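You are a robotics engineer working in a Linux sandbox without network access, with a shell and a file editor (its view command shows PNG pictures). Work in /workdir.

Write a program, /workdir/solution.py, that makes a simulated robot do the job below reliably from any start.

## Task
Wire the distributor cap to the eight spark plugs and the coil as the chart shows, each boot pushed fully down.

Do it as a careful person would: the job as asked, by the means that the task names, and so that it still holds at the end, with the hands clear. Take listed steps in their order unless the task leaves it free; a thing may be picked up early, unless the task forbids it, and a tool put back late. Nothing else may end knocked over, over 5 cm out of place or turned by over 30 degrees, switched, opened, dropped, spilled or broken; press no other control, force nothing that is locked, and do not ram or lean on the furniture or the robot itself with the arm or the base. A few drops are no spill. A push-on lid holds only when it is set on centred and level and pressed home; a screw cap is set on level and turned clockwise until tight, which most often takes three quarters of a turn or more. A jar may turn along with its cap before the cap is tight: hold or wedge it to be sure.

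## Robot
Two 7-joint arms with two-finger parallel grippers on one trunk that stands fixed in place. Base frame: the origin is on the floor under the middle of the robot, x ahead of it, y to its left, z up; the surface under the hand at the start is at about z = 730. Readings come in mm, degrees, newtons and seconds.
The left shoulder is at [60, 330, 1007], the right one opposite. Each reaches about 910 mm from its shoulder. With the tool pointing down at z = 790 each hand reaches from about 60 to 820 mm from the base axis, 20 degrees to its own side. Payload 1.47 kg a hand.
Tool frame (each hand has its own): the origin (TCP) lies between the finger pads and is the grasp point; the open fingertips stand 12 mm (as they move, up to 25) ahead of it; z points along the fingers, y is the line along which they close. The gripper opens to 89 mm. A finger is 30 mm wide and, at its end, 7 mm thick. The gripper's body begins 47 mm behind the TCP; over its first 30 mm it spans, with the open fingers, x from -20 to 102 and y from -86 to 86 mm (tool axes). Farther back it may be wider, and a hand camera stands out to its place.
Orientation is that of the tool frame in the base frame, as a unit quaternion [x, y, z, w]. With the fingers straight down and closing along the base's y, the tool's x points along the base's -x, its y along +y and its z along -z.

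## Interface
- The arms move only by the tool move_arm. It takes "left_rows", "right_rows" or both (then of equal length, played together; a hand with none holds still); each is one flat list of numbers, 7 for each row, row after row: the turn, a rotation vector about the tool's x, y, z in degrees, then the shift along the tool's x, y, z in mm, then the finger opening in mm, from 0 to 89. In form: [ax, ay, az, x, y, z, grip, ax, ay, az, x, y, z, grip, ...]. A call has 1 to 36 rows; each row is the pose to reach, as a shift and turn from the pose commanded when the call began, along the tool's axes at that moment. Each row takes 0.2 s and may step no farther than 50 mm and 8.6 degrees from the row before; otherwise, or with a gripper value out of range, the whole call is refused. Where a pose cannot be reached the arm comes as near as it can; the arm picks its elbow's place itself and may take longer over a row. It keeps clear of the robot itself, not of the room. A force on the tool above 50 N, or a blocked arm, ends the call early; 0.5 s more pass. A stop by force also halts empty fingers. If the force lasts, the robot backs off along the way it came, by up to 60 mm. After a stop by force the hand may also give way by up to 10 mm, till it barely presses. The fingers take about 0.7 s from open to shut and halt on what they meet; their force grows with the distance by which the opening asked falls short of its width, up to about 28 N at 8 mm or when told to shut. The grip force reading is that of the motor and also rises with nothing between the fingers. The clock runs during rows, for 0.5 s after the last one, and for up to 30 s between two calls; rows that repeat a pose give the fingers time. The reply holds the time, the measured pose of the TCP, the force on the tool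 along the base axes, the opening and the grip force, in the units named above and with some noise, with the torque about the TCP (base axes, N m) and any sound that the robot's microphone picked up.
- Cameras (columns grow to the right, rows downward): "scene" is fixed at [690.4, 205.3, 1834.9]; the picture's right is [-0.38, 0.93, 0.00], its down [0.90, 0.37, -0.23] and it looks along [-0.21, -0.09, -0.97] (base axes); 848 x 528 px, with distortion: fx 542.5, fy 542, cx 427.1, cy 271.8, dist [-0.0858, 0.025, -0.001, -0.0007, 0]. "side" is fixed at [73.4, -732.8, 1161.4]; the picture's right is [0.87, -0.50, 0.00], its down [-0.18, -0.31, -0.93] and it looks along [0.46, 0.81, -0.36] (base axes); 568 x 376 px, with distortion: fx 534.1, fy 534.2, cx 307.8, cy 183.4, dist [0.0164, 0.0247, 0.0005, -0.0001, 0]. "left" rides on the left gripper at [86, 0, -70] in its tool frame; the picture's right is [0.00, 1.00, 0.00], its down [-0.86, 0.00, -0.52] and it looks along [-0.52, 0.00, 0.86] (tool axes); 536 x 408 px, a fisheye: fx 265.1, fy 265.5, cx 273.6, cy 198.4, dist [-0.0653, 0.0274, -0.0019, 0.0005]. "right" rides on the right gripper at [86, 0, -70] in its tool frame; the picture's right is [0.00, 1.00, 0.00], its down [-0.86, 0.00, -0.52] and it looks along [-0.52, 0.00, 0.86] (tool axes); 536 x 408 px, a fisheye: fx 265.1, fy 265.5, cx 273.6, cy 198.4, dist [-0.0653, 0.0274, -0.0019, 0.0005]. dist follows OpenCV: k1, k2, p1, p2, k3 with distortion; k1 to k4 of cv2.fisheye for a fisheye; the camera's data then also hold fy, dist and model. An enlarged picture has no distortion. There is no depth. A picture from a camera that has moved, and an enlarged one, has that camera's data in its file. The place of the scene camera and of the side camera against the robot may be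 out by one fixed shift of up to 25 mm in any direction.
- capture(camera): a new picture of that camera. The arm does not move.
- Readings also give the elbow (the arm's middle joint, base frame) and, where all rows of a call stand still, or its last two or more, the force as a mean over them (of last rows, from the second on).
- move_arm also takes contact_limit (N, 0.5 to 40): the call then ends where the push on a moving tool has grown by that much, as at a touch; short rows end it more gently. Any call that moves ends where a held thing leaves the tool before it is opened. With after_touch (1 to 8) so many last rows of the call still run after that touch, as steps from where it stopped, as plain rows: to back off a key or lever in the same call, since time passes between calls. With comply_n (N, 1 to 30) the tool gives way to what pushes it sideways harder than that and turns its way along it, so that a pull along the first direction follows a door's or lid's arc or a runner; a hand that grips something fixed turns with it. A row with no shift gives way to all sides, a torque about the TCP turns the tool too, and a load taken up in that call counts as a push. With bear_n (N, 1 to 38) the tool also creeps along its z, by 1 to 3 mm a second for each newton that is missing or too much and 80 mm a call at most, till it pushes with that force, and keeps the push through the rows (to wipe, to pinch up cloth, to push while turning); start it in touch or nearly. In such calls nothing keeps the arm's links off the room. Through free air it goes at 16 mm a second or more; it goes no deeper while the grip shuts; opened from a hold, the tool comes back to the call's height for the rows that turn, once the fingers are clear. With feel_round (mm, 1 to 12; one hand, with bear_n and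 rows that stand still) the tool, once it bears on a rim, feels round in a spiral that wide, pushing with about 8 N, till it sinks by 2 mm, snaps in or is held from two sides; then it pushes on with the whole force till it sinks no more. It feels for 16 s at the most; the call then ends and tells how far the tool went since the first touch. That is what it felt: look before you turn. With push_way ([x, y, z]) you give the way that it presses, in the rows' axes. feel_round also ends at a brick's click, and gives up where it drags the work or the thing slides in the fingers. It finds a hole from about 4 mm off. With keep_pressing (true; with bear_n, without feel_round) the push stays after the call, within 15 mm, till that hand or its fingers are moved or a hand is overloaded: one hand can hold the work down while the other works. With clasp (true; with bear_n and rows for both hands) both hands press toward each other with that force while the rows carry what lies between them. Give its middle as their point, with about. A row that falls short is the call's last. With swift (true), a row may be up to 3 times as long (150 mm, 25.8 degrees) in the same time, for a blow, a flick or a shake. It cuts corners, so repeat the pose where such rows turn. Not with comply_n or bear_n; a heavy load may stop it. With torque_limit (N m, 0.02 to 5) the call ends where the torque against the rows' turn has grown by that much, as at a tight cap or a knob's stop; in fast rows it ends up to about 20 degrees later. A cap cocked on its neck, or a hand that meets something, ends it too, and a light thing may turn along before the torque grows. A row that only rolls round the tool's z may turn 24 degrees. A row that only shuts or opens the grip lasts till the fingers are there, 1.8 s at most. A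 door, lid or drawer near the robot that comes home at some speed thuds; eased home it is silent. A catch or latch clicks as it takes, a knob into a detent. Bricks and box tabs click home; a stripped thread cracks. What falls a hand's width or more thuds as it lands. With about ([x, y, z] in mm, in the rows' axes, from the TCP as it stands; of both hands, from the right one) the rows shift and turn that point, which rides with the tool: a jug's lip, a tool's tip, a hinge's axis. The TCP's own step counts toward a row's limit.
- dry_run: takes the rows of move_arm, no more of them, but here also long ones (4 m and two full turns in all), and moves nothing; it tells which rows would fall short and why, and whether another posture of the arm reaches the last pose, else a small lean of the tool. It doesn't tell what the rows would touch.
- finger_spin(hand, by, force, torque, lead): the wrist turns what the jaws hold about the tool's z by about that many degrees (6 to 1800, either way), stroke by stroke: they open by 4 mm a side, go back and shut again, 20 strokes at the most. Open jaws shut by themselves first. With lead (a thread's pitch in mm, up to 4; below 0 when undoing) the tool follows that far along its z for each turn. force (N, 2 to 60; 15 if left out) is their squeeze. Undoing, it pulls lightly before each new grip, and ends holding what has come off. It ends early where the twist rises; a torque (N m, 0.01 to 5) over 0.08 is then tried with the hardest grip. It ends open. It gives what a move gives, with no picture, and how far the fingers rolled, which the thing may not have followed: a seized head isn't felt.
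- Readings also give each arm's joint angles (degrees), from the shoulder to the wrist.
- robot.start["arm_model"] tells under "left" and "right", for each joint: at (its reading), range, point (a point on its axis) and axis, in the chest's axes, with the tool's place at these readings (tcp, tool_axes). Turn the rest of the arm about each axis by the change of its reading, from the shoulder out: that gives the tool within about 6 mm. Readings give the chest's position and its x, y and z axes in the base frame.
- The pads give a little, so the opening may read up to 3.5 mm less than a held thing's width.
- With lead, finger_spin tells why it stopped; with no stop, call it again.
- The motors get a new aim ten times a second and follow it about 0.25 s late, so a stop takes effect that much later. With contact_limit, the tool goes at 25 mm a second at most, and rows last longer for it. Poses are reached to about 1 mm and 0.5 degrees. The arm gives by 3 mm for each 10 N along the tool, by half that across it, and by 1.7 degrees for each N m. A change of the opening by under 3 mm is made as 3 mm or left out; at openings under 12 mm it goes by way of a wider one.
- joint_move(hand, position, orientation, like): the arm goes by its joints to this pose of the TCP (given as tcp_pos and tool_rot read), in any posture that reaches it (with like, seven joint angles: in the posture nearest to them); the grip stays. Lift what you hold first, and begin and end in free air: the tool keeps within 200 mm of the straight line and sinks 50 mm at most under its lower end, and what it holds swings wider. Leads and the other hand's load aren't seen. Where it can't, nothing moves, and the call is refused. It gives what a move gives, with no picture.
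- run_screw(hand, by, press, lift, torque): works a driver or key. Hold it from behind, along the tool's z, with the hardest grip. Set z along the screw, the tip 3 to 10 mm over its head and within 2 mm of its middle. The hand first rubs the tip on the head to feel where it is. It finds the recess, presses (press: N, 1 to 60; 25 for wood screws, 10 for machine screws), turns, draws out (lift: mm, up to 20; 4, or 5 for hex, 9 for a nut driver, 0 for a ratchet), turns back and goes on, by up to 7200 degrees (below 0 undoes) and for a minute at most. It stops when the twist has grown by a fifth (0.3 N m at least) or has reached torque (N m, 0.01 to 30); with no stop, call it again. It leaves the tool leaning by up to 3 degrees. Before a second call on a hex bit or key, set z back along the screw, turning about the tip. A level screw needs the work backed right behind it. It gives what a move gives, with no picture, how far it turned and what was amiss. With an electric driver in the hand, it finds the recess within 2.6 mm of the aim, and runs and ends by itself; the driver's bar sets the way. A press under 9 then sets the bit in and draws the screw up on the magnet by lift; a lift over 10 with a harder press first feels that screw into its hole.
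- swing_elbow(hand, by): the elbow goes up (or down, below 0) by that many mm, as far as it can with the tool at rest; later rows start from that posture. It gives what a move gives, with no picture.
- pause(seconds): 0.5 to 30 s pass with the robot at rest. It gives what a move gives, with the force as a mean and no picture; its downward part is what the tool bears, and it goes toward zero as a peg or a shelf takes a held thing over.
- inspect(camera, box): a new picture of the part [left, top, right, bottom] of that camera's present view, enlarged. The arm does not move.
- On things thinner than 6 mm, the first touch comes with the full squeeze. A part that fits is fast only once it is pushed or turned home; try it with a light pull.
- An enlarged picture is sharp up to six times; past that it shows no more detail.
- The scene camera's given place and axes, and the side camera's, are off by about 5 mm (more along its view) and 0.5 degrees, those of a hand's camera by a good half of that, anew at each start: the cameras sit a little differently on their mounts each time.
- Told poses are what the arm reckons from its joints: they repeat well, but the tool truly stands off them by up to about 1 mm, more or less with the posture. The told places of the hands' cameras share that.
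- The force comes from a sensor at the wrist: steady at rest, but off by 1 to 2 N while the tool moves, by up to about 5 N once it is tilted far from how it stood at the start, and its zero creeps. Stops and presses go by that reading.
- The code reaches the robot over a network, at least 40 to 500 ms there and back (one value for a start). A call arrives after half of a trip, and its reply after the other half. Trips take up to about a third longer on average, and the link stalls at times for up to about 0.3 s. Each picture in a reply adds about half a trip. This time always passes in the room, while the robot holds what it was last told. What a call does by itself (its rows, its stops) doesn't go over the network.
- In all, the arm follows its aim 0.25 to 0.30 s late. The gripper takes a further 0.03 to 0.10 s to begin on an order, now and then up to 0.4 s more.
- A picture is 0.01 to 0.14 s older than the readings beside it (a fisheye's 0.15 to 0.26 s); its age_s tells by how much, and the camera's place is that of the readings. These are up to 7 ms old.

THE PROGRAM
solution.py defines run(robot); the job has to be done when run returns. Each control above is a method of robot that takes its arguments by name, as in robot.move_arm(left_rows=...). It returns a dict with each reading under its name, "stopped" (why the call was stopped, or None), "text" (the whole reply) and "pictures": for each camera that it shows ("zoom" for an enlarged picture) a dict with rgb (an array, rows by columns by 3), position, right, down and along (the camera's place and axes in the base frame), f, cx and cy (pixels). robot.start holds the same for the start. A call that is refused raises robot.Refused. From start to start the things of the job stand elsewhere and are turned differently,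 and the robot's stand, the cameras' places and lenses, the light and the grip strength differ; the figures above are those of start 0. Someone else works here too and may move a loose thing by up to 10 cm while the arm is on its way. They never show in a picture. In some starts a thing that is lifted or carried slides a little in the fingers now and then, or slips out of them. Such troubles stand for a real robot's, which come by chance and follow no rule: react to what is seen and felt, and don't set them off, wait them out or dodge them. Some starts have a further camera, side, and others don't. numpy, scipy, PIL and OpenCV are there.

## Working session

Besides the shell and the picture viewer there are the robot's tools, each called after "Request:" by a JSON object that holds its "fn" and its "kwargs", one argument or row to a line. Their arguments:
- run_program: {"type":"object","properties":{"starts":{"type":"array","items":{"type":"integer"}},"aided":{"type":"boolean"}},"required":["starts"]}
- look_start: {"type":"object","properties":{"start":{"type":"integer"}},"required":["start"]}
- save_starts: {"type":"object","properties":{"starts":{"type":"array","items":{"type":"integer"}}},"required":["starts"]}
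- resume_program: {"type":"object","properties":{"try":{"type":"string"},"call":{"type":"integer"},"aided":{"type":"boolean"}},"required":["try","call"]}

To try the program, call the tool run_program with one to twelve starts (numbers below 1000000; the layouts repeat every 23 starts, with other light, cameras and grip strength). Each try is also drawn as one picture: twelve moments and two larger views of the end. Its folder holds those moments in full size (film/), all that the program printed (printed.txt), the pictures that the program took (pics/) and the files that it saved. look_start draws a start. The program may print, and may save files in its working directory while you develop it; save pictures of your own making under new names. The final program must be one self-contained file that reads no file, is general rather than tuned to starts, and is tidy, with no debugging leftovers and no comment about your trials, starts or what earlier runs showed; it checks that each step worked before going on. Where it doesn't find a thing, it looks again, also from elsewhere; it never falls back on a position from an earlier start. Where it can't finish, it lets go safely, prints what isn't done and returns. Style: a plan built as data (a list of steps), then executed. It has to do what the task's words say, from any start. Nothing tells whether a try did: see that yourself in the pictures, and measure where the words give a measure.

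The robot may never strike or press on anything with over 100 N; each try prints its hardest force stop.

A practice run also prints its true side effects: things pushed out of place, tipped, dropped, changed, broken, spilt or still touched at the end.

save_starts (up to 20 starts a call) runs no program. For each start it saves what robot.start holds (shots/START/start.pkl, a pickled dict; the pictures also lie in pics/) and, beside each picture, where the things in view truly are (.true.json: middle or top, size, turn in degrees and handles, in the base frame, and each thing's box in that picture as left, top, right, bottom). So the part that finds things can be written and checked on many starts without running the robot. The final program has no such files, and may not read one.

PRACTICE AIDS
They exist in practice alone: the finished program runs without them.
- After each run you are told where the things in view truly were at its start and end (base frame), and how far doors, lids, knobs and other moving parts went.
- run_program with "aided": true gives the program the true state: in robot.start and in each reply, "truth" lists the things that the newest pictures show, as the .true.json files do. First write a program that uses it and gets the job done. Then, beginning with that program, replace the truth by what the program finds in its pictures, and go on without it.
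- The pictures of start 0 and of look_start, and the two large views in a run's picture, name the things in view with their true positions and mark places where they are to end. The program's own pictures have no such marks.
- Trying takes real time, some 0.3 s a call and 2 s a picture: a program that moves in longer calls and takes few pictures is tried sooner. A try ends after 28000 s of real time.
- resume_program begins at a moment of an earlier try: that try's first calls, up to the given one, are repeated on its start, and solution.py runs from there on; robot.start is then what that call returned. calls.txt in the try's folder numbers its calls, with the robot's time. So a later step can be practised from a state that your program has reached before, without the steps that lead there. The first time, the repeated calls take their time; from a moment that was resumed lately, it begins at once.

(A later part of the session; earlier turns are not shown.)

```bash
cd /workdir && cat src/p5_arms.py
```

```text
# ---------------------------------------------------------------- arms

ELBOW_SEEDS = [(20, 0, 0, 100, 0, 80), (5, -20, 0, 130, 0, 40), (40, -10, -10, 110, 0, 60), (-10, 20, 20, 100, -30, 70),
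               (50, -10, -50, 110, -40, 70), (0, 20, -10, 90, 50, 70), (40, 20, -60, 100, 0, 80), (-30, 20, 40, 100, 20, 60)]
NOTHING = np.zeros((0, 4))


class Chain:
    """The seven joints of one arm; angles in degrees."""

    def __init__(self, start, hand):
        model = start["arm_model"][hand]
        chest = Pose(vec(*start["chest position"]), np.array(start["chest axes"], float).T)
        self.zero = vec(*model["at"])
        self.low, self.high = np.array(model["range"], float).T
        self.points = chest.out(model["point"])
        self.axes = unit(np.array(model["axis"]) @ chest.R.T)
        self.tool = Pose(chest.out(model["tcp"]), Rotation.from_matrix(chest.R @ np.array(model["tool_axes"]).T).as_matrix())

    def place(self, joints):
        """The tool's pose, and a point and the axis of each joint."""
        turns = Rotation.from_rotvec(self.axes * (joints - self.zero)[:, None], degrees=True).as_matrix()
        R, shift = np.eye(3), np.zeros(3)
        points, axes = np.empty((7, 3)), np.empty((7, 3))
        for i in range(7):
            points[i], axes[i] = R @ self.points[i] + shift, R @ self.axes[i]
            R = R @ turns[i]
            shift = points[i] - R @ self.points[i]
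        return Pose(shift, R).then(self.tool), points, axes

    def solve(self, goal, joints, tries=12):
        """The joints that reach the pose with the least change, or None."""
        for _ in range(tries):
            tool, points, axes = self.place(joints)
            error = np.append((goal.p - tool.p) / 300, np.radians(turn_vector(goal.R @ tool.R.T)))
            if length(error) < 2e-3:
                return joints
            slopes = np.vstack([np.cross(axes, tool.p - points).T / 300, axes.T])
            step = slopes.T @ np.linalg.solve(slopes @ slopes.T + 1e-3 * np.eye(6), error * min(1, 0.3 / length(error)))
            joints = np.clip(joints + np.degrees(step), self.low, self.high)
        return None

    def follow(self, joints, poses):
        """The postures on the way through these poses, or None where the arm cannot follow."""
        postures = []
        for pose in poses:
            before, joints = joints, self.solve(pose, joints)
            if joints is None or abs(joints - before).max() > 30:
                return None
            postures.append(joints)
        return postures

    def margin(self, postures):
        """Degrees left to the nearest joint limit, a stretched elbow or a folded wrist."""
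        q = np.reshape(postures, (-1, 7))
        return min((q - self.low).min(), (self.high - q).min(), q[:, 3].min() - 20, 145 - q[:, 5].max())


def fingertip(opening):
    return np.sqrt(55 ** 2 - (opening / 2 - 9) ** 2) - 30


def gripper_boxes(opening):
    """The gripper as boxes in the tool's frame, each a low and a high corner; the fingers come first."""
    half, tip = opening / 2, fingertip(opening)
    fingers = [((-15, half, tip - 40), (15, half + 7, tip)), ((-8, half, tip - 50), (8, half + 14, tip - 9)),
               ((-14, half, -55), (14, half + 25, tip - 42)), ((-9, half, -80), (9, 52 + 0.4 * opening, tip - 56))]
    mirrored = [((low[0], -high[1], low[2]), (high[0], -low[1], high[2])) for low, high in fingers]
    body = [((-26, -50, -75), (26, 50, -47)), ((-36, -50, -150), (36, 50, -75)), ((-57, -19, -145), (-30, 19, -84)),
            ((76, -20, -107), (109, 20, -68)), ((36, -15, -150), (80, 15, -92))]
    return np.array(fingers + mirrored + body, float)


def box_gaps(boxes, points):
    """The distance of each point from the nearest box, below zero inside."""
    beyond = np.maximum(boxes[:, None, 0] - points, points - boxes[:, None, 1])
    return (length(np.maximum(beyond, 0)) + np.minimum(beyond.max(-1), 0)).min(0)


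def link_balls(tool, points, axes):
    """The forearm and the wrist."""
    bend = points[4] + axes[4] * min(250.0, (points[3] - points[4]) @ axes[4])
    return np.vstack([rod(points[3], bend, 62, 50), rod(bend, points[4], 58, 50),
                      rod(points[4], tool.out((0, 0, -240)), 55, 40), rod(tool.out((0, 0, -240)), tool.out((0, 0, -180)), 45, 30)])


def gap_to(things, tool, boxes, links=None):
    """The least distance from a gripper, and from its arm's links, to a cloud of balls."""
    near = things[length(things[:, :3] - tool.out((0, 0, -60))) < 200 + things[:, 3]]
    gap = (box_gaps(boxes, tool.into(near[:, :3])) - near[:, 3]).min() if len(near) else 60.0
    if links is not None:
        gap = min(gap, (cdist(links[:, :3], things[:, :3]) - links[:, 3:] - things[:, 3]).min())
    return min(gap, 60.0)


def steps(start, goal, count=None):
    count = count or step_count(start, goal)
    return [start.toward(goal, (i + 1) / count) for i in range(count)]


def step_count(start, goal, mm=40.0, degrees=7.5):
    shift, angle = start.gap(goal)
    return int(max(1, np.ceil(shift / mm), np.ceil(angle / degrees)))


def path_through(poses):
    return [poses[0]] + [pose for start, goal in zip(poses, poses[1:]) for pose in steps(start, goal)]


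@dataclass
class Route:
    """Poses for one arm. At the later ones the other arm will have moved on; others, if given, stand in for it."""
    poses: list
    later: list = ()
    opening: float = None
    others: np.ndarray = None


class Arm:
    """One arm: its readings, what it was last told, its camera and what it holds."""

    def __init__(self, start, hand):
        self.hand = hand
        self.side = 1 if hand == "left" else -1
        self.chain = Chain(start, hand)
        self.read(start)
        self.aim = self.pose
        self.opening = min(self.width, 89.0)
        self.lens = View(start["pictures"][hand])
        self.mount = self.pose.inverse().then(self.lens.pose)
        self.mount_error = Pose(np.zeros(3), np.eye(3))
        self.gains = np.ones(3, np.float32)
        self.bench = None
        self.held = None

    def read(self, reply):
        own = {key[len(self.hand) + 1:]: value for key, value in reply.items() if key.startswith(self.hand)}
        self.pose = Pose(vec(*own["tcp_pos"]), Rotation.from_quat(own["tool_rot"]).as_matrix())
        self.joints = vec(*own["joint angles"])
        self.force = vec(*own.get("mean force", own["wrist_force"]))
        self.width = own["gripper_width"]
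        self.squeeze = own["grasp_force"]

    def facing(self, yaw, tilt):
        """An attitude against the bench, with the yaw mirrored for the right arm."""
        return (self.bench.R if self.bench else np.eye(3)) @ attitude(self.side * yaw, tilt)

    def viewpoint(self, target, R, distance, off_axis):
        """The tool pose whose camera has the target at that distance, that many degrees toward the fingers from z."""
        return Pose(target - R @ (self.mount.p + distance * turn((0, 1, 0), -off_axis) @ UP), R)

    def shape(self, joints=None, opening=None):
        """The whole arm as a cloud of balls."""
        tool, points, axes = self.chain.place(self.joints if joints is None else joints)
        skin = np.vstack([shell(*box, 30) for box in gripper_boxes(opening or self.width)])
        return np.vstack([balls(tool.out(skin), 12.0), link_balls(tool, points, axes) + (0, 0, 0, 8), rod(points[1], points[3], 73, 50)])

    def detours(self, goal):
        """Postures to go through where the direct way to the goal is not free."""
        random = np.random.default_rng(0)
        middle = (self.joints + goal) / 2
        return [np.clip(middle + random.normal(size=7) * spread, self.chain.low + 8, self.chain.high - 8) for spread in range(10, 40)]


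class Rig:
    """The robot's two arms, moved clear of the bench and of each other."""

    def __init__(self, robot):
        self.robot = robot
        self.left, self.right = self.arms = [Arm(robot.start, hand) for hand in ("left", "right")]
        self.table = 730.0
        self.stands = np.vstack([rod(arm.chain.points[1] - 280 * UP, arm.chain.points[1], 73, 50) for arm in self.arms])
        self.things = balls(grid(np.arange(300, 900, 60), np.arange(-420, 480, 60), [self.table + 60]), 50.0)
        self.cables = NOTHING
        self.heard = ""

    def other(self, arm):
        return self.right if arm is self.left else self.left

    def read(self, reply, pressing=False):
        self.heard = " ".join(line for line in reply["text"].splitlines() if line.startswith("heard"))
        for arm in self.arms:
            arm.read(reply)
            if reply["stopped"] or not pressing:
                arm.aim = arm.pose
        for arm in self.arms:
            if arm.held and arm.width < arm.held.kind.radius:
                arm.held = None
                raise Trouble(f"the boot has slipped out of the {arm.hand} hand")
        return reply["stopped"]

    def wait(self, seconds, pressing=False):
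        self.read(self.robot.pause(seconds=seconds), pressing)

    def gap(self, arm, postures, opening=None, others=None):
        """The least distance from the arm in these postures to the table, the bench and the other arm or other things."""
        boxes = gripper_boxes(opening or arm.width)
        corners = np.array([corner for box in boxes for corner in product(*box.T)])
        things = np.vstack([self.things, self.stands, self.other(arm).shape() if others is None else others])
        least = 60.0
        for joints in postures:
            tool, points, axes = arm.chain.place(joints)
            links = link_balls(tool, points, axes)
            least = min(least, gap_to(things, tool, boxes, links), tool.out(corners)[:, 2].min() - self.table,
                        (links[:, 2] - links[:, 3]).min() - self.table)
        return least

    def ease(self, arm, joints, route):
        """How freely the arm goes from a posture along a route; below zero, it cannot."""
        soon = path_through(route.poses)
        postures = arm.chain.follow(joints, soon + path_through([soon[-1], *route.later]))
        if postures is None:
            return -100.0
        margin = arm.chain.margin(postures) - 3
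        if margin < 0:
            return margin
        gap = min(self.gap(arm, postures[:len(soon)], route.opening, route.others),
                  self.gap(arm, postures[len(soon):], route.opening, NOTHING))
        return gap - 1 if gap < -1 else min(margin, 22) + min(gap + 1, 8)

    def postures(self, arm, route):
        """Postures at a route's first pose from which the arm can follow it, each with its ease, best first."""
        found = []
        for seed in ELBOW_SEEDS:
            guesses = [vec(*seed, wrist) for wrist in (-130, -45, 45, 130)]
            guess = min(guesses, key=lambda joints: arm.chain.place(joints)[0].gap(route.poses[0])[1])
            joints = arm.chain.solve(route.poses[0], guess, 40)
            if joints is not None and all(abs(joints - other).max() > 8 for _, other in found):
                found.append((self.ease(arm, joints, route), joints))
        return sorted((item for item in found if item[0] >= 0), key=lambda item: -item[0])

    def play(self, paths, pressing=False, **options):
        """Plays equally long lists of poses, one for each arm given; returns why it was stopped, or None."""
        for first in range(0, len(next(iter(paths.values()))), 36):
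            rows = {}
            for arm, path in paths.items():
                part = path[first:first + 36]
                rows[f"{arm.hand}_rows"] = [float(value) for pose in part for value in (
                    *turn_vector(arm.aim.R.T @ pose.R), *arm.aim.into(pose.p), arm.opening)]
                arm.aim = part[-1]
            stopped = self.read(self.robot.move_arm(**rows, **options), pressing)
            if stopped:
                return stopped
        return None

    def move(self, goals, speed=1.0):
        """Moves each arm given straight to its goal, starting and ending gently."""
        count = max(step_count(arm.aim, goal, 30 * speed, 5.5 * min(speed, 1)) for arm, goal in goals.items())
        even = np.arange(1, count + 1) / count
        shares = even - 0.5 * np.sin(2 * np.pi * even) / (2 * np.pi)
        stopped = self.play({arm: [arm.aim.toward(goal, share) for share in shares] for arm, goal in goals.items()})
        for arm, goal in goals.items():
            if stopped or max(arm.pose.gap(goal)) > 8:
                raise Trouble(f"the {arm.hand} arm did not arrive: {stopped or 'out of reach'}")

    def is_free(self, arm, postures, wanted):
        """Whether the way keeps the wanted gap, cables included, or at least the gap that it has at its ends."""
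        others = np.vstack([self.other(arm).shape(), self.cables])
        gaps = [self.gap(arm, part, None, others) for part in (postures, [postures[0], postures[-1]])]
        return gaps[0] > min(wanted, gaps[1] - 1)

    def swing_to(self, arm, *postures):
        """Goes by the joints through these postures if the way is high and free; tells whether it did."""
        postures = [arm.joints, *postures]
        goals = [arm.chain.place(joints)[0] for joints in postures]
        way = np.vstack([np.linspace(a, b, int(abs(b - a).max() / 6) + 2) for a, b in zip(postures, postures[1:])])
        if min(goal.p[2] for goal in goals) < self.table + 150 or not self.is_free(arm, way, 15) or self.gap(arm, way) < 10:
            return False
        for goal, joints in zip(goals[1:], postures[1:]):
            try:
                stopped = self.read(self.robot.joint_move(
                    hand=arm.hand, position=goal.p.tolist(), orientation=Rotation.from_matrix(goal.R).as_quat().tolist(),
                    like=joints.tolist()))
            except self.robot.Refused:
                return False
            if stopped:
                raise Trouble(f"the {arm.hand} arm did not arrive: {stopped}")
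        return True

    def try_travel(self, arm, route, detour=False):
        """Takes the arm to a route's first pose, in a posture from which it can follow it; tells whether it did."""
        goal = route.poses[0]
        way = arm.chain.follow(arm.joints, steps(arm.pose, goal))
        straight = -1
        if way and arm.chain.margin(way) > min(3, arm.chain.margin(arm.joints) - 1) and self.is_free(arm, [arm.joints, *way], 6):
            straight = self.ease(arm, way[-1], route)
        if straight < 20:
            for ease, joints in self.postures(arm, route):
                if straight < 0 or ease > straight + 6:
                    if self.swing_to(arm, joints) or (detour and any(self.swing_to(arm, via, joints) for via in arm.detours(joints))):
                        straight = 0
                        break
        if straight >= 0 and max(arm.pose.gap(goal)) > 1:
            self.move({arm: goal})
        return straight >= 0

    def travel(self, arm, routes):
        """Takes the arm to the start of the first route that it can follow, and returns that route."""
        reachable = []
        for route in routes:
            if self.try_travel(arm, route):
                return route
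            if self.postures(arm, route):
                reachable.append(route)
                if len(reachable) == 3:
                    break
        for _ in range(2 if reachable else 0):
            self.rise(arm)
            for detour, route in product((False, True), reachable):
                if self.try_travel(arm, route, detour):
                    return route
        raise Trouble(f"the {arm.hand} arm finds no free way")

    def rise(self, arm):
        """Takes the hand higher and back or toward its own side, if it can."""
        back, aside = -square_to(arm.pose.R[:, 2], UP), vec(0, arm.side, 0)
        for up, out in product((130, 80, 40), (60 * back + 40 * aside, 80 * aside, 60 * back, 0 * back, 60 * heading(0))):
            goal = arm.pose.moved(up * UP + out)
            way = arm.chain.follow(arm.joints, steps(arm.pose, goal))
            if way and self.gap(arm, way) >= min(self.gap(arm, [arm.joints]), 10) - 1:
                return self.move({arm: goal})

    def view(self, arm, target, R, distance, radius, aspect=1.0, off_axis=22.0):
        """Takes the camera to a view of the target in that attitude, or as near to it as can be, and looks."""
        toward_shoulder = unit(np.cross(target - arm.chain.points[1], UP))
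        sight = R @ turn((0, 1, 0), -off_axis) @ UP
        changes = sorted(product((0, 12, 25, 38), (0, 35, 70), (0, 25, -25, 60, -60, 180)), key=lambda c: 4 * c[0] + c[1] + abs(c[2]))
        self.travel(arm, [Route([arm.viewpoint(target, turn(toward_shoulder, lean) @ turn(sight, roll) @ R, distance + farther, off_axis)])
                          for lean, farther, roll in changes])
        return self.look(arm, target, radius, aspect)

    def grip(self, arm, opening, pressing=False):
        arm.opening = opening
        self.play({arm: [arm.aim]}, pressing)

    def close_on(self, arm, boot):
        self.grip(arm, 0)
        if not boot.kind.radius < arm.width < 2 * boot.kind.radius + 2:
            width = arm.width
            self.grip(arm, 2 * boot.kind.radius + 10)
            self.move({arm: arm.pose.backed(70)})
            raise Trouble(f"the {arm.hand} fingers closed to {width:.0f} mm, which is not one boot")
        arm.held = boot.into(arm.pose)

    def release(self, arm, opening):
        arm.held = None
        self.grip(arm, opening)

    def feel(self, arm, shift, pace):
        """Shifts the hand by that many mm a row until it touches something; tells whether it did."""
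        path = steps(arm.aim, arm.aim.moved(shift), int(length(shift) / pace) + 1)
        return self.play({arm: path}, contact_limit=3.0) is not None

    def look(self, arm, target, radius, aspect=1.0):
        """An enlarged picture from a hand's camera of what lies within that radius of the target, or None."""
        camera = arm.pose.then(arm.mount)
        middle = arm.lens.pixels(target, camera)
        half = vec(aspect, 1) * max(40, arm.lens.focal[0] * np.arctan2(radius, length(target - camera.p)))
        low, high = np.maximum(middle - half, 0), np.minimum(middle + half, arm.lens.size)
        if np.any(high - low < 50) or angle_between(target - camera.p, camera.R[:, 2]) > 58:
            return None
        view = View(self.robot.inspect(camera=arm.hand, box=[int(v) for v in (*low, *high)])["pictures"]["zoom"])
        view.rgb *= arm.gains
        view.pose = view.pose.then(arm.mount_error)
        for hand in self.arms:
            boxes = gripper_boxes(hand.width)
            for low, high in boxes[:-2] if hand is arm else boxes:
                view.hide(hand.pose.out(shell(low - 0.8, high + 0.8, 30)))
        return view
```

```bash
cd /workdir && cat src/p6_job.py
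```

```text
# ---------------------------------------------------------------- the job

CALIBRATION_VIEWS = [(180, -5, 200), (90, -70, 250), (90, -31, 200), (30, -5, 200), (20, 30, 300)]
CAP_SEARCH = [(470, 30), (470, 200), (470, -140), (620, 30), (340, 30)]
LEAD_SEARCH = {"red": [(-60, 280), (-60, 280), (100, 280)], "yellow": [(20, 420), (20, 420), (20, 280)]}
HANG_SPOTS = [(-115, 30), (-115, 70), (-115, -10), (-90, 30), (-140, 30), (-60, 30), (-90, 90), (-90, -40)]
TRIES = 6


@dataclass(frozen=True)
class Hold:
    """How a boot sits in the fingers; see grasp_pose. The first lean is the best."""
    leans: tuple
    from_mouth: float
    depth: float
    camera: int


PLUG_HOLD = Hold((15, 5, 25), 28, 6, 1)
COIL_HOLD = Hold((35, 28), 16, 6, 1)
TOWER_HOLD = Hold((55,), 12, -2, -1)


@dataclass
class End:
    """One end of a lead: its post, the arm that fits it, and from which bearing the fingers best come."""
    post: Post
    arm: Arm
    hold: Hold
    bearing: float
    way: np.ndarray = None

    def grasp(self, boot, change=0):
        """The pose that takes this end's boot where it hangs."""
        hold, toward = self.hold, self.arm.bench.R @ heading(self.bearing + change)
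        return grasp_pose(boot, toward, hold.leans[0], hold.from_mouth, hold.depth, hold.camera)

    @property
    def held(self):
        """How the boot sits in the hand, or will sit once it is taken."""
        upright = Boot(self.post.kind, np.zeros(3), -UP)
        return self.arm.held or upright.into(self.grasp(upright))

    def over(self, height, back=0.0):
        """The pose with the boot's mouth that high over the post's tip and that far short of it."""
        return placing_pose(self.held, self.arm.bench.out(self.post.at(self.post.top + height)) - back * self.way, self.way)

    def way_down(self):
        seat = self.over(self.post.seat - self.post.top)
        return [self.over(125, 40), self.over(20, 30), self.over(12), seat, seat.backed(70), seat.backed(70).moved(70 * UP)]


@dataclass
class Lead:
    """The outer end goes to a plug or the coil, the inner one to the cap."""
    cable: str
    outer: End
    inner: End
    troubles: int = 0

    @property
    def length(self):
        return 270 if self.cable == "red" else 170


def grasp_pose(boot, toward, lean, from_mouth, depth, camera=1):
    """The tool pose that takes a boot from the side.

    The fingers come along toward, leaning back to the cable's side by lean. The middle of their tips ends
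    from_mouth along the boot and depth past its axis. camera is 1 for the cable's side and -1 for the other.
    """
    toward = square_to(toward, boot.axis)
    cos, sin, _ = heading(lean)
    z, x = toward * cos + boot.axis * sin, camera * (toward * sin - boot.axis * cos)
    return Pose(boot.point(from_mouth) + depth * toward - fingertip(18) * z, np.column_stack([x, np.cross(z, x), z]))


def placing_pose(held, mouth, toward, axis=-UP):
    """The tool pose that has the held boot's mouth at a place, with the fingers coming along toward."""
    def frame(along, across):
        across = square_to(across, along)
        return np.column_stack([along, across, np.cross(along, across)])

    R = frame(axis, toward) @ frame(held.axis, UP).T
    return Pose(mouth - R @ held.mouth, R)


def cube(middle, half, spacing=4.0):
    return middle + grid(*[np.arange(-h, h + 0.1, spacing) for h in np.broadcast_to(half, 3)]).reshape(-1, 3)


class Job:
    def __init__(self, robot):
        self.rig = Rig(robot)
        self.cap = None
        self.posts = {}
        self.fitted = set()
        self.arches = []

    # ------------------------------------------------------------ getting to know the bench

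    def park(self, *arms):
        for arm in arms or sorted(self.rig.arms, key=lambda arm: -arm.pose.p[2]):
            self.rig.travel(arm, [Route([Pose(vec(400, 430 * arm.side, 1080), attitude(180, 0))])])

    def find_bench(self):
        rig = self.rig
        for x, y in CAP_SEARCH:
            arm = rig.left if y > 0 else rig.right
            target = vec(x, y, rig.table)
            self.cap = find_cap(rig.view(arm, target, attitude(180, -22), 440, 210, 1.3), rig.table)
            if self.cap is not None:
                if arm is rig.right:
                    self.park(arm)
                return
            self.park(arm)
        raise Trouble("the distributor cap was not found")

    def calibrate(self, hand):
        """Measures where this arm finds the bench, and how its camera sits."""
        rig, arm = self.rig, getattr(self.rig, hand)
        arm.mount_error = Pose(np.zeros(3), np.eye(3))
        target = self.cap + BRASS_HEIGHT * UP
        gains = table_gains(rig.view(arm, target, attitude(180, -22), 340, 260, 1.3))
        if gains is not None:
            arm.gains = arm.gains * gains
        views = [rig.look(arm, target, 140)]
        rough = rough_bench(views[0], self.cap)
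        if rough is None:
            raise Trouble("the cap's terminals do not show")
        self.set_bench(rough)
        arm.bench = rough
        target = rough.out((20, 0, BRASS_HEIGHT))
        for yaw, tilt, distance in CALIBRATION_VIEWS:
            views.append(rig.view(arm, target, arm.facing(yaw, tilt), distance, 110, off_axis=31))
        arm.bench, arm.mount_error = adjust_bench(views, rough)
        views[0].pose = views[0].pose.then(arm.mount_error)
        self.posts = bench_posts(first_tower(views[0], arm.bench))
        self.set_bench(arm.bench)
        self.park(arm)

    def set_bench(self, bench):
        posts = self.posts or bench_posts(22.5)
        boots = [boot_shape(Boot(posts[name].kind, posts[name].at(posts[name].seat), -UP)) for name in self.fitted]
        shapes = np.vstack([bench_shape(posts), *boots]), np.vstack([NOTHING, *[arch_shape(*arch) for arch in self.arches]])
        self.rig.things, self.rig.cables = (np.column_stack([bench.out(shape[:, :3]), shape[:, 3]]) for shape in shapes)
        self.rig.table = bench.p[2]

    # ------------------------------------------------------------ taking a lead off the table

    def survey(self, arm, kind, cable, spot):
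        """The loose boots of one kind round a spot on the arm's side, and the pictures that show them."""
        middle = vec(spot[0], arm.side * spot[1], 10)
        target = arm.bench.out(middle)
        views = []
        for roll in (24, -6):
            R = turn(arm.bench.R[:, 0], -arm.side * roll) @ arm.facing(180, -10)
            views.append(self.rig.view(arm, target, R, 370, 165, 1.35, 19))
        places = arm.bench.out(cube(middle + 28 * UP, (160, 200, 30)))
        fitted = arm.bench.out([self.posts[name].at(self.posts[name].top) for name in self.fitted] + [-999 * UP])
        boots = []
        for boot in find_boots(views, kind, cable, places, most=12):
            boot = fit_boot(views, boot)
            taken = np.vstack([fitted, *[other.middle for other in boots]])
            if boot.score > 0.25 and boot.middle[2] > self.rig.table + 3 and length(taken - boot.middle).min() > 15:
                boots.append(boot)
        return boots, views

    def clutter(self, views, boot):
        """Balls where other cables and boots lie round this boot."""
        places = cube(boot.middle - 4 * UP, (45, 45, 0), 3)
        filled = np.min([view.at(np.max(list(view.layers.values()), 0), places) for view in views], 0) > 0.6
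        own = cdist(places, boot.point(np.arange(0, boot.kind.length + 20, 4))).min(1) < boot.kind.radius + 2
        return balls(places[filled & ~own], 1.0)

    def grasps(self, hold, boot, clutter):
        """Ways to take a lying boot that keep clear of the bench, as cost, pose and opening, best first."""
        rig, found = self.rig, []
        for roll, lean, shift, spare in product((0, 10, -10, 20, -20, 35, -35, 50, -50), hold.leans, (0, -7), (16, 8)):
            opening = 2 * boot.kind.radius + spare
            boxes = gripper_boxes(opening)
            toward = turn(boot.axis, roll) @ square_to(-UP, boot.axis)
            if toward[2] > -0.3 or hold.from_mouth + shift < 15:
                continue
            for depth in np.arange(hold.depth, 3 - 15 * heading(lean)[1], -1):
                pose = grasp_pose(boot, toward, lean, hold.from_mouth + shift, depth, hold.camera)
                lowest = pose.out([corner for box in boxes[[0, 4]] for corner in product(*box.T)])[:, 2].min()
                if lowest > rig.table + 1.5 and gap_to(rig.things, pose, boxes) > 0.5:
                    crowding = max(0, 2 - gap_to(clutter, pose, boxes))
                    cost = (abs(roll) + abs(lean - hold.leans[0])) / 5 - shift / 3 + (16 - spare) / 4 + (hold.depth - depth) / 2
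                    found.append((cost + 2 * crowding, pose, opening))
                    break
        return sorted(found, key=lambda item: item[0])

    def look_closely(self, arm, boot, cable, grasp):
        """The boot as two near pictures show it, and those pictures."""
        views = []
        for roll in (22, -22):
            views.append(self.rig.view(arm, boot.middle, turn(boot.axis, roll) @ grasp.R, 215, 50, off_axis=24))
        axes = directions(600)
        near = find_boots(views, boot.kind, cable, cube(boot.point(boot.kind.length), 20, 2.5), axes[axes @ boot.axis > 0.7])
        near = [found for found in near if length(found.middle - boot.middle) < 20]
        if not near:
            raise Trouble("the boot is no longer where it was seen")
        return fit_boot(views, near[0]), views

    def pick(self, lead):
        """Takes a loose lead by its outer boot."""
        rig, arm, hold = self.rig, lead.outer.arm, lead.outer.hold
        self.park(rig.other(arm))
        rig.grip(arm, 89)
        for spot in LEAD_SEARCH[lead.cable]:
            boots, views = self.survey(arm, lead.outer.post.kind, lead.cable, spot)
            choices = []
            for boot in boots:
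                for cost, grasp, opening in self.grasps(hold, boot, self.clutter(views, boot))[:3]:
                    if rig.postures(arm, Route([grasp.backed(100), grasp], opening=opening)):
                        x, y, _ = arm.bench.into(boot.middle)
                        choices.append((cost - 5 * boot.score - 0.01 * abs(y) + 0.02 * x, boot, grasp))
                        break
            if choices:
                _, boot, grasp = min(choices, key=lambda item: item[0])
                return self.take(lead, *self.look_closely(arm, boot, lead.cable, grasp))
        raise Trouble(f"no {lead.cable} lead lies within reach")

    def take(self, lead, boot, views):
        rig, arm = self.rig, lead.outer.arm
        grasps = self.grasps(lead.outer.hold, boot, self.clutter(views, boot))[:12]
        route = rig.travel(arm, [Route([grasp.backed(100), grasp], opening=opening) for _, grasp, opening in grasps])
        grasp, arm.opening = route.poses[-1], route.opening
        rig.move({arm: grasp.backed(40)})
        self.check_still(arm, boot)
        rig.move({arm: grasp}, 0.4)
        rig.close_on(arm, boot)
        self.measure_held(arm)
        rig.move({arm: grasp.backed(100)})

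    def check_still(self, arm, boot):
        seen = fit_boot([self.rig.look(arm, boot.middle, 45)], boot)
        if seen.score < 0.35 or length(seen.middle - boot.middle) > 5:
            raise Trouble("the boot has moved")

    # ------------------------------------------------------------ getting both ends in hand

    def choose_way(self, end, others):
        """Sets the direction from which the hand comes to its post; returns the arm's shape there."""
        rig, arm, post = self.rig, end.arm, end.post
        opening = 2 * post.kind.radius + 3
        seat = arm.bench.out(post.at(post.seat))
        near = np.vstack([rig.things, rig.cables[rig.cables[:, 2] < rig.table + 160]])
        near = near[length(near[:, :2] - seat[:2]) > 12]
        choices = []
        for change in range(-50, 51, 10):
            end.way = arm.bench.R @ heading(end.bearing + change)
            poses = end.way_down()
            for ease, joints in rig.postures(arm, Route(poses, opening=opening, others=NOTHING))[:1]:
                joints = arm.chain.follow(joints, path_through(poses[:4]))[-1]
                room = 2 * min(gap_to(near, poses[3], gripper_boxes(opening)), 3) + min(gap_to(others, poses[2], gripper_boxes(opening)), 5)
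                choices.append((ease / 2 + room - abs(change) / 8, end.way, joints))
        if not choices:
            raise Trouble(f"the {arm.hand} arm cannot get at {post.name}")
        _, end.way, joints = max(choices, key=lambda item: item[0])
        log("   way", post.name, round(float(np.degrees(np.arctan2(*(end.way @ arm.bench.R)[1::-1])) - end.bearing)), [round(c[0]) for c in choices])
        return arm.shape(joints, opening)

    def hang(self, lead, end, free):
        """Holds the lead by one end so that the free one hangs in front of the bench; returns how it should hang."""
        rig, arm = self.rig, end.arm
        inward = -arm.side * arm.bench.R[:, 1]
        axis = -UP * heading(40)[0] - inward * heading(40)[1]
        sag = 97 * inward - (lead.length - 70) * UP

        def hanging(x, y):
            neck = arm.bench.out((x, arm.side * y, 260))
            pose = placing_pose(arm.held, neck - sag + arm.held.kind.length * axis, arm.bench.R @ heading(end.bearing), axis)
            return pose, Boot(free.post.kind, neck - free.post.kind.length * UP, -UP)

        def routes():
            for x, y in np.roll(HANG_SPOTS, -lead.troubles, 0):
                pose, boot = hanging(x, y - 0.6 * arm.side * arm.bench.out((x, 0, 0))[1])
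                route = Route([pose], end.way_down(), 2 * end.post.kind.radius, NOTHING)
                for _, joints in rig.postures(arm, route)[:1]:
                    if any(rig.postures(free.arm, catching) for catching in self.catching_routes(free, boot, arm.shape(joints))):
                        yield route

        if abs(arm.bench.into(arm.pose.p)[1]) > 180 and arm.pose.p[2] < rig.table + 200:
            rig.travel(arm, [Route([hanging(x, y)[0]]) for x, y in product((-115, -60, -170, 0), (220, 170, 120))])
        rig.travel(arm, routes())
        self.measure_held(arm)
        neck = arm.held.out(arm.pose).point(arm.held.kind.length) + sag
        return Boot(free.post.kind, neck - free.post.kind.length * UP, -UP)

    def catching_routes(self, end, boot, others=None):
        grasps = [end.grasp(boot, change * end.arm.side) for change in (0, -15, 15, -30, -45)]
        return [Route([grasp.backed(70), grasp], end.way_down(), 2 * boot.kind.radius, others) for grasp in grasps]

    def catch(self, lead, holding, end):
        """Lets the free end of a lead hang from one hand, and takes it with the other."""
        rig, arm, kind = self.rig, end.arm, end.post.kind
        rig.grip(arm, 89)
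        self.park(arm)
        self.choose_way(lead.outer, self.choose_way(lead.inner, NOTHING))
        boot = self.hang(lead, holding, end)

        def views_of(yaws, distance, radius):
            return [rig.view(arm, boot.middle, turn(UP, yaw * arm.side) @ end.grasp(boot).R, distance, radius) for yaw in yaws]

        views = views_of((-35, 5), 250, 85)
        axes = directions(400)
        found = find_boots(views, kind, lead.cable, cube(boot.point(kind.length), 60), axes[axes[:, 2] < -0.6])
        if not found:
            raise Trouble("the hanging boot does not show")
        boot = fit_boot(views, found[0])
        boot = fit_boot(views_of((12, -28), 200, 40), boot)
        if boot.score < 0.4:
            raise Trouble("the hanging boot does not show clearly")
        arm.opening = 50
        grasp = rig.travel(arm, self.catching_routes(end, boot)).poses[-1]
        rig.move({arm: grasp}, 0.6)
        rig.look(arm, boot.middle, 40)
        rig.close_on(arm, boot)
        self.measure_held(arm)

    # ------------------------------------------------------------ fitting a lead

    def mouth(self, end):
        """Where the held boot's mouth is, from the tip of its post."""
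        return end.arm.bench.into(end.arm.held.out(end.arm.pose).mouth) - end.post.at(end.post.top)

    def enter(self, end):
        """Lowers the boot over the post's tip and centres it there by feel."""
        rig, arm = self.rig, end.arm
        start = end.over(3)
        along = square_to(start.R[:, 2], UP)
        across = np.cross(UP, along)
        inside = 7 if end.post.kind is GREY else 5
        for u, v in [(0, 0), (-2.5, 0), (2.5, 0), (0, 2.5), (0, -2.5), (-5, 0), (5, 0), (-3.5, 3), (3.5, 3), (-3.5, -3), (3.5, -3)]:
            rig.move({arm: start.moved(u * along + v * across)})
            zero = arm.force
            touched = rig.feel(arm, -(3 + inside) * UP, 1.5)
            log("   enter", end.post.name, u, v, touched, self.mouth(end), arm.force - zero, arm.width)
            if not touched:
                break
            rig.move({arm: arm.pose.moved(4 * UP)})
        else:
            raise Trouble(f"the boot does not go over the tip of {end.post.name}")
        for direction in (along, across):
            middle, walls = arm.pose, []
            for sign in (1, -1):
                touched = rig.feel(arm, direction * (sign * 7 + (middle.p - arm.pose.p) @ direction), 0.8)
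                walls.append((arm.pose.p - middle.p) @ direction)
                log("   wall", end.post.name, sign, touched, "%.1f" % walls[-1], self.mouth(end), arm.force - zero, arm.width)
            rig.move({arm: middle.moved(np.mean(walls) * direction)})
        log("   CENTRE", end.post.name, "along %.1f across %.1f" % ((arm.pose.p - start.p) @ along, (arm.pose.p - start.p) @ across), self.mouth(end), arm.force - zero)
        return zero

    def push_home(self, end, zero):
        """Pushes the boot straight down, giving way sideways; tells whether it snapped home."""
        rig, arm = self.rig, end.arm
        upright, snapped = arm.pose.R, False
        aim = arm.aim
        for _ in range(22):
            force = arm.force - zero
            if length(force) > 42 or (snapped and force[2] > 24):
                break
            shift = 0.2 * force * (1, 1, 0) - (4 if force[2] < 30 else 2.5) * UP
            aim = Pose(aim.p + shift, turn(turn_vector(upright @ arm.pose.R.T), 0.5) @ aim.R)
            stopped = rig.play({arm: [aim]}, pressing=True)
            snapped = snapped or "snap" in rig.heard
            log("   press", end.post.name, "lag", aim.p - arm.pose.p, "at", self.mouth(end) + end.post.top * UP, arm.force - zero,
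                "tilt", turn_vector(arm.pose.R @ upright.T), arm.width, rig.heard)
            if stopped:
                break
        rig.play({arm: [arm.pose]})
        return snapped

    def fit(self, end):
        rig, arm = self.rig, end.arm
        rig.move({arm: end.over(12)})
        self.measure_held(arm)
        snapped = self.push_home(end, self.enter(end))
        self.measure_held(arm)
        log("RESULT", end.post.name, snapped, self.mouth(end) + (end.post.top - end.post.seat) * UP)
        self.fitted.add(end.post.name)
        rig.release(arm, 2 * end.post.kind.radius + 7)
        rig.move({arm: arm.pose.backed(70)}, 0.6)
        self.set_bench(arm.bench)
        rig.look(arm, arm.bench.out(end.post.at(end.post.top + 3)), 40)

    def fit_inner(self, lead):
        outer, inner = lead.outer, lead.inner
        for height, back in ((125, 40), (20, 30)):
            self.rig.move({outer.arm: outer.over(height, back), inner.arm: inner.over(height, back)})
        self.fit(inner)

    def fit_outer(self, lead):
        self.fit(lead.outer)
        self.arches.append((lead.inner.post, lead.outer.post, lead.length))
        self.set_bench(lead.outer.arm.bench)
        for arm in (lead.outer.arm, lead.inner.arm):
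            self.rig.rise(arm)

    def pull_off(self, lead):
        raise Trouble("lost the outer end")

    def next_step(self, lead):
        """What to do with a lead, from what the hands hold and which ends are on their posts."""
        outer, inner = lead.outer, lead.inner
        if inner.post.name in self.fitted:
            return (self.fit_outer, lead) if outer.arm.held else (self.pull_off, lead)
        if outer.arm.held and inner.arm.held:
            return self.fit_inner, lead
        if outer.arm.held:
            return self.catch, lead, outer, inner
        if inner.arm.held:
            return self.catch, lead, inner, outer
        return self.pick, lead

    def wire(self, cable, outer, inner):
        rig, outer, inner = self.rig, self.posts[outer], self.posts[inner]
        arm = rig.left if outer.y > 0 else rig.right
        lead = Lead(cable, End(outer, arm, PLUG_HOLD if outer.kind is GREY else COIL_HOLD, -90 * arm.side),
                    End(inner, rig.other(arm), TOWER_HOLD, 0))
        while not {outer.name, inner.name} <= self.fitted:
            step, *arguments = self.next_step(lead)
            try:
                step(*arguments)
            except Trouble as trouble:
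                print(f"{inner.name} to {outer.name}: {trouble}")
                lead.troubles += 1
                if lead.troubles >= TRIES:
                    raise
        snap("s_" + inner.name.replace(" ", ""))

    def measure_held(self, arm):
        for eye in self.rig.arms:
            target = arm.held.out(arm.pose).point(12)
            if eye is arm or (length(eye.pose.p - target) < 250 and arm.pose.p[2] < self.rig.table + 160):
                self.rig.look(eye, target, 38)


PLAN = [
    (Job.park,),
    (Job.find_bench,),
    (Job.calibrate, "left"),
    (Job.calibrate, "right"),
    (Job.wire, "red", "plug 6", "tower 6"),
    (Job.wire, "red", "plug 3", "tower 3"),
    (Job.wire, "yellow", "coil", "centre"),
    (Job.wire, "red", "plug 5", "tower 5"),
    (Job.wire, "red", "plug 4", "tower 4"),
    (Job.wire, "red", "plug 7", "tower 7"),
    (Job.wire, "red", "plug 8", "tower 8"),
    (Job.wire, "red", "plug 1", "tower 1"),
    (Job.wire, "red", "plug 2", "tower 2"),
    (Job.park,),
]


def run(robot):
    job = Job(robot)
    for action, *arguments in PLAN:
        action(job, *arguments)
```

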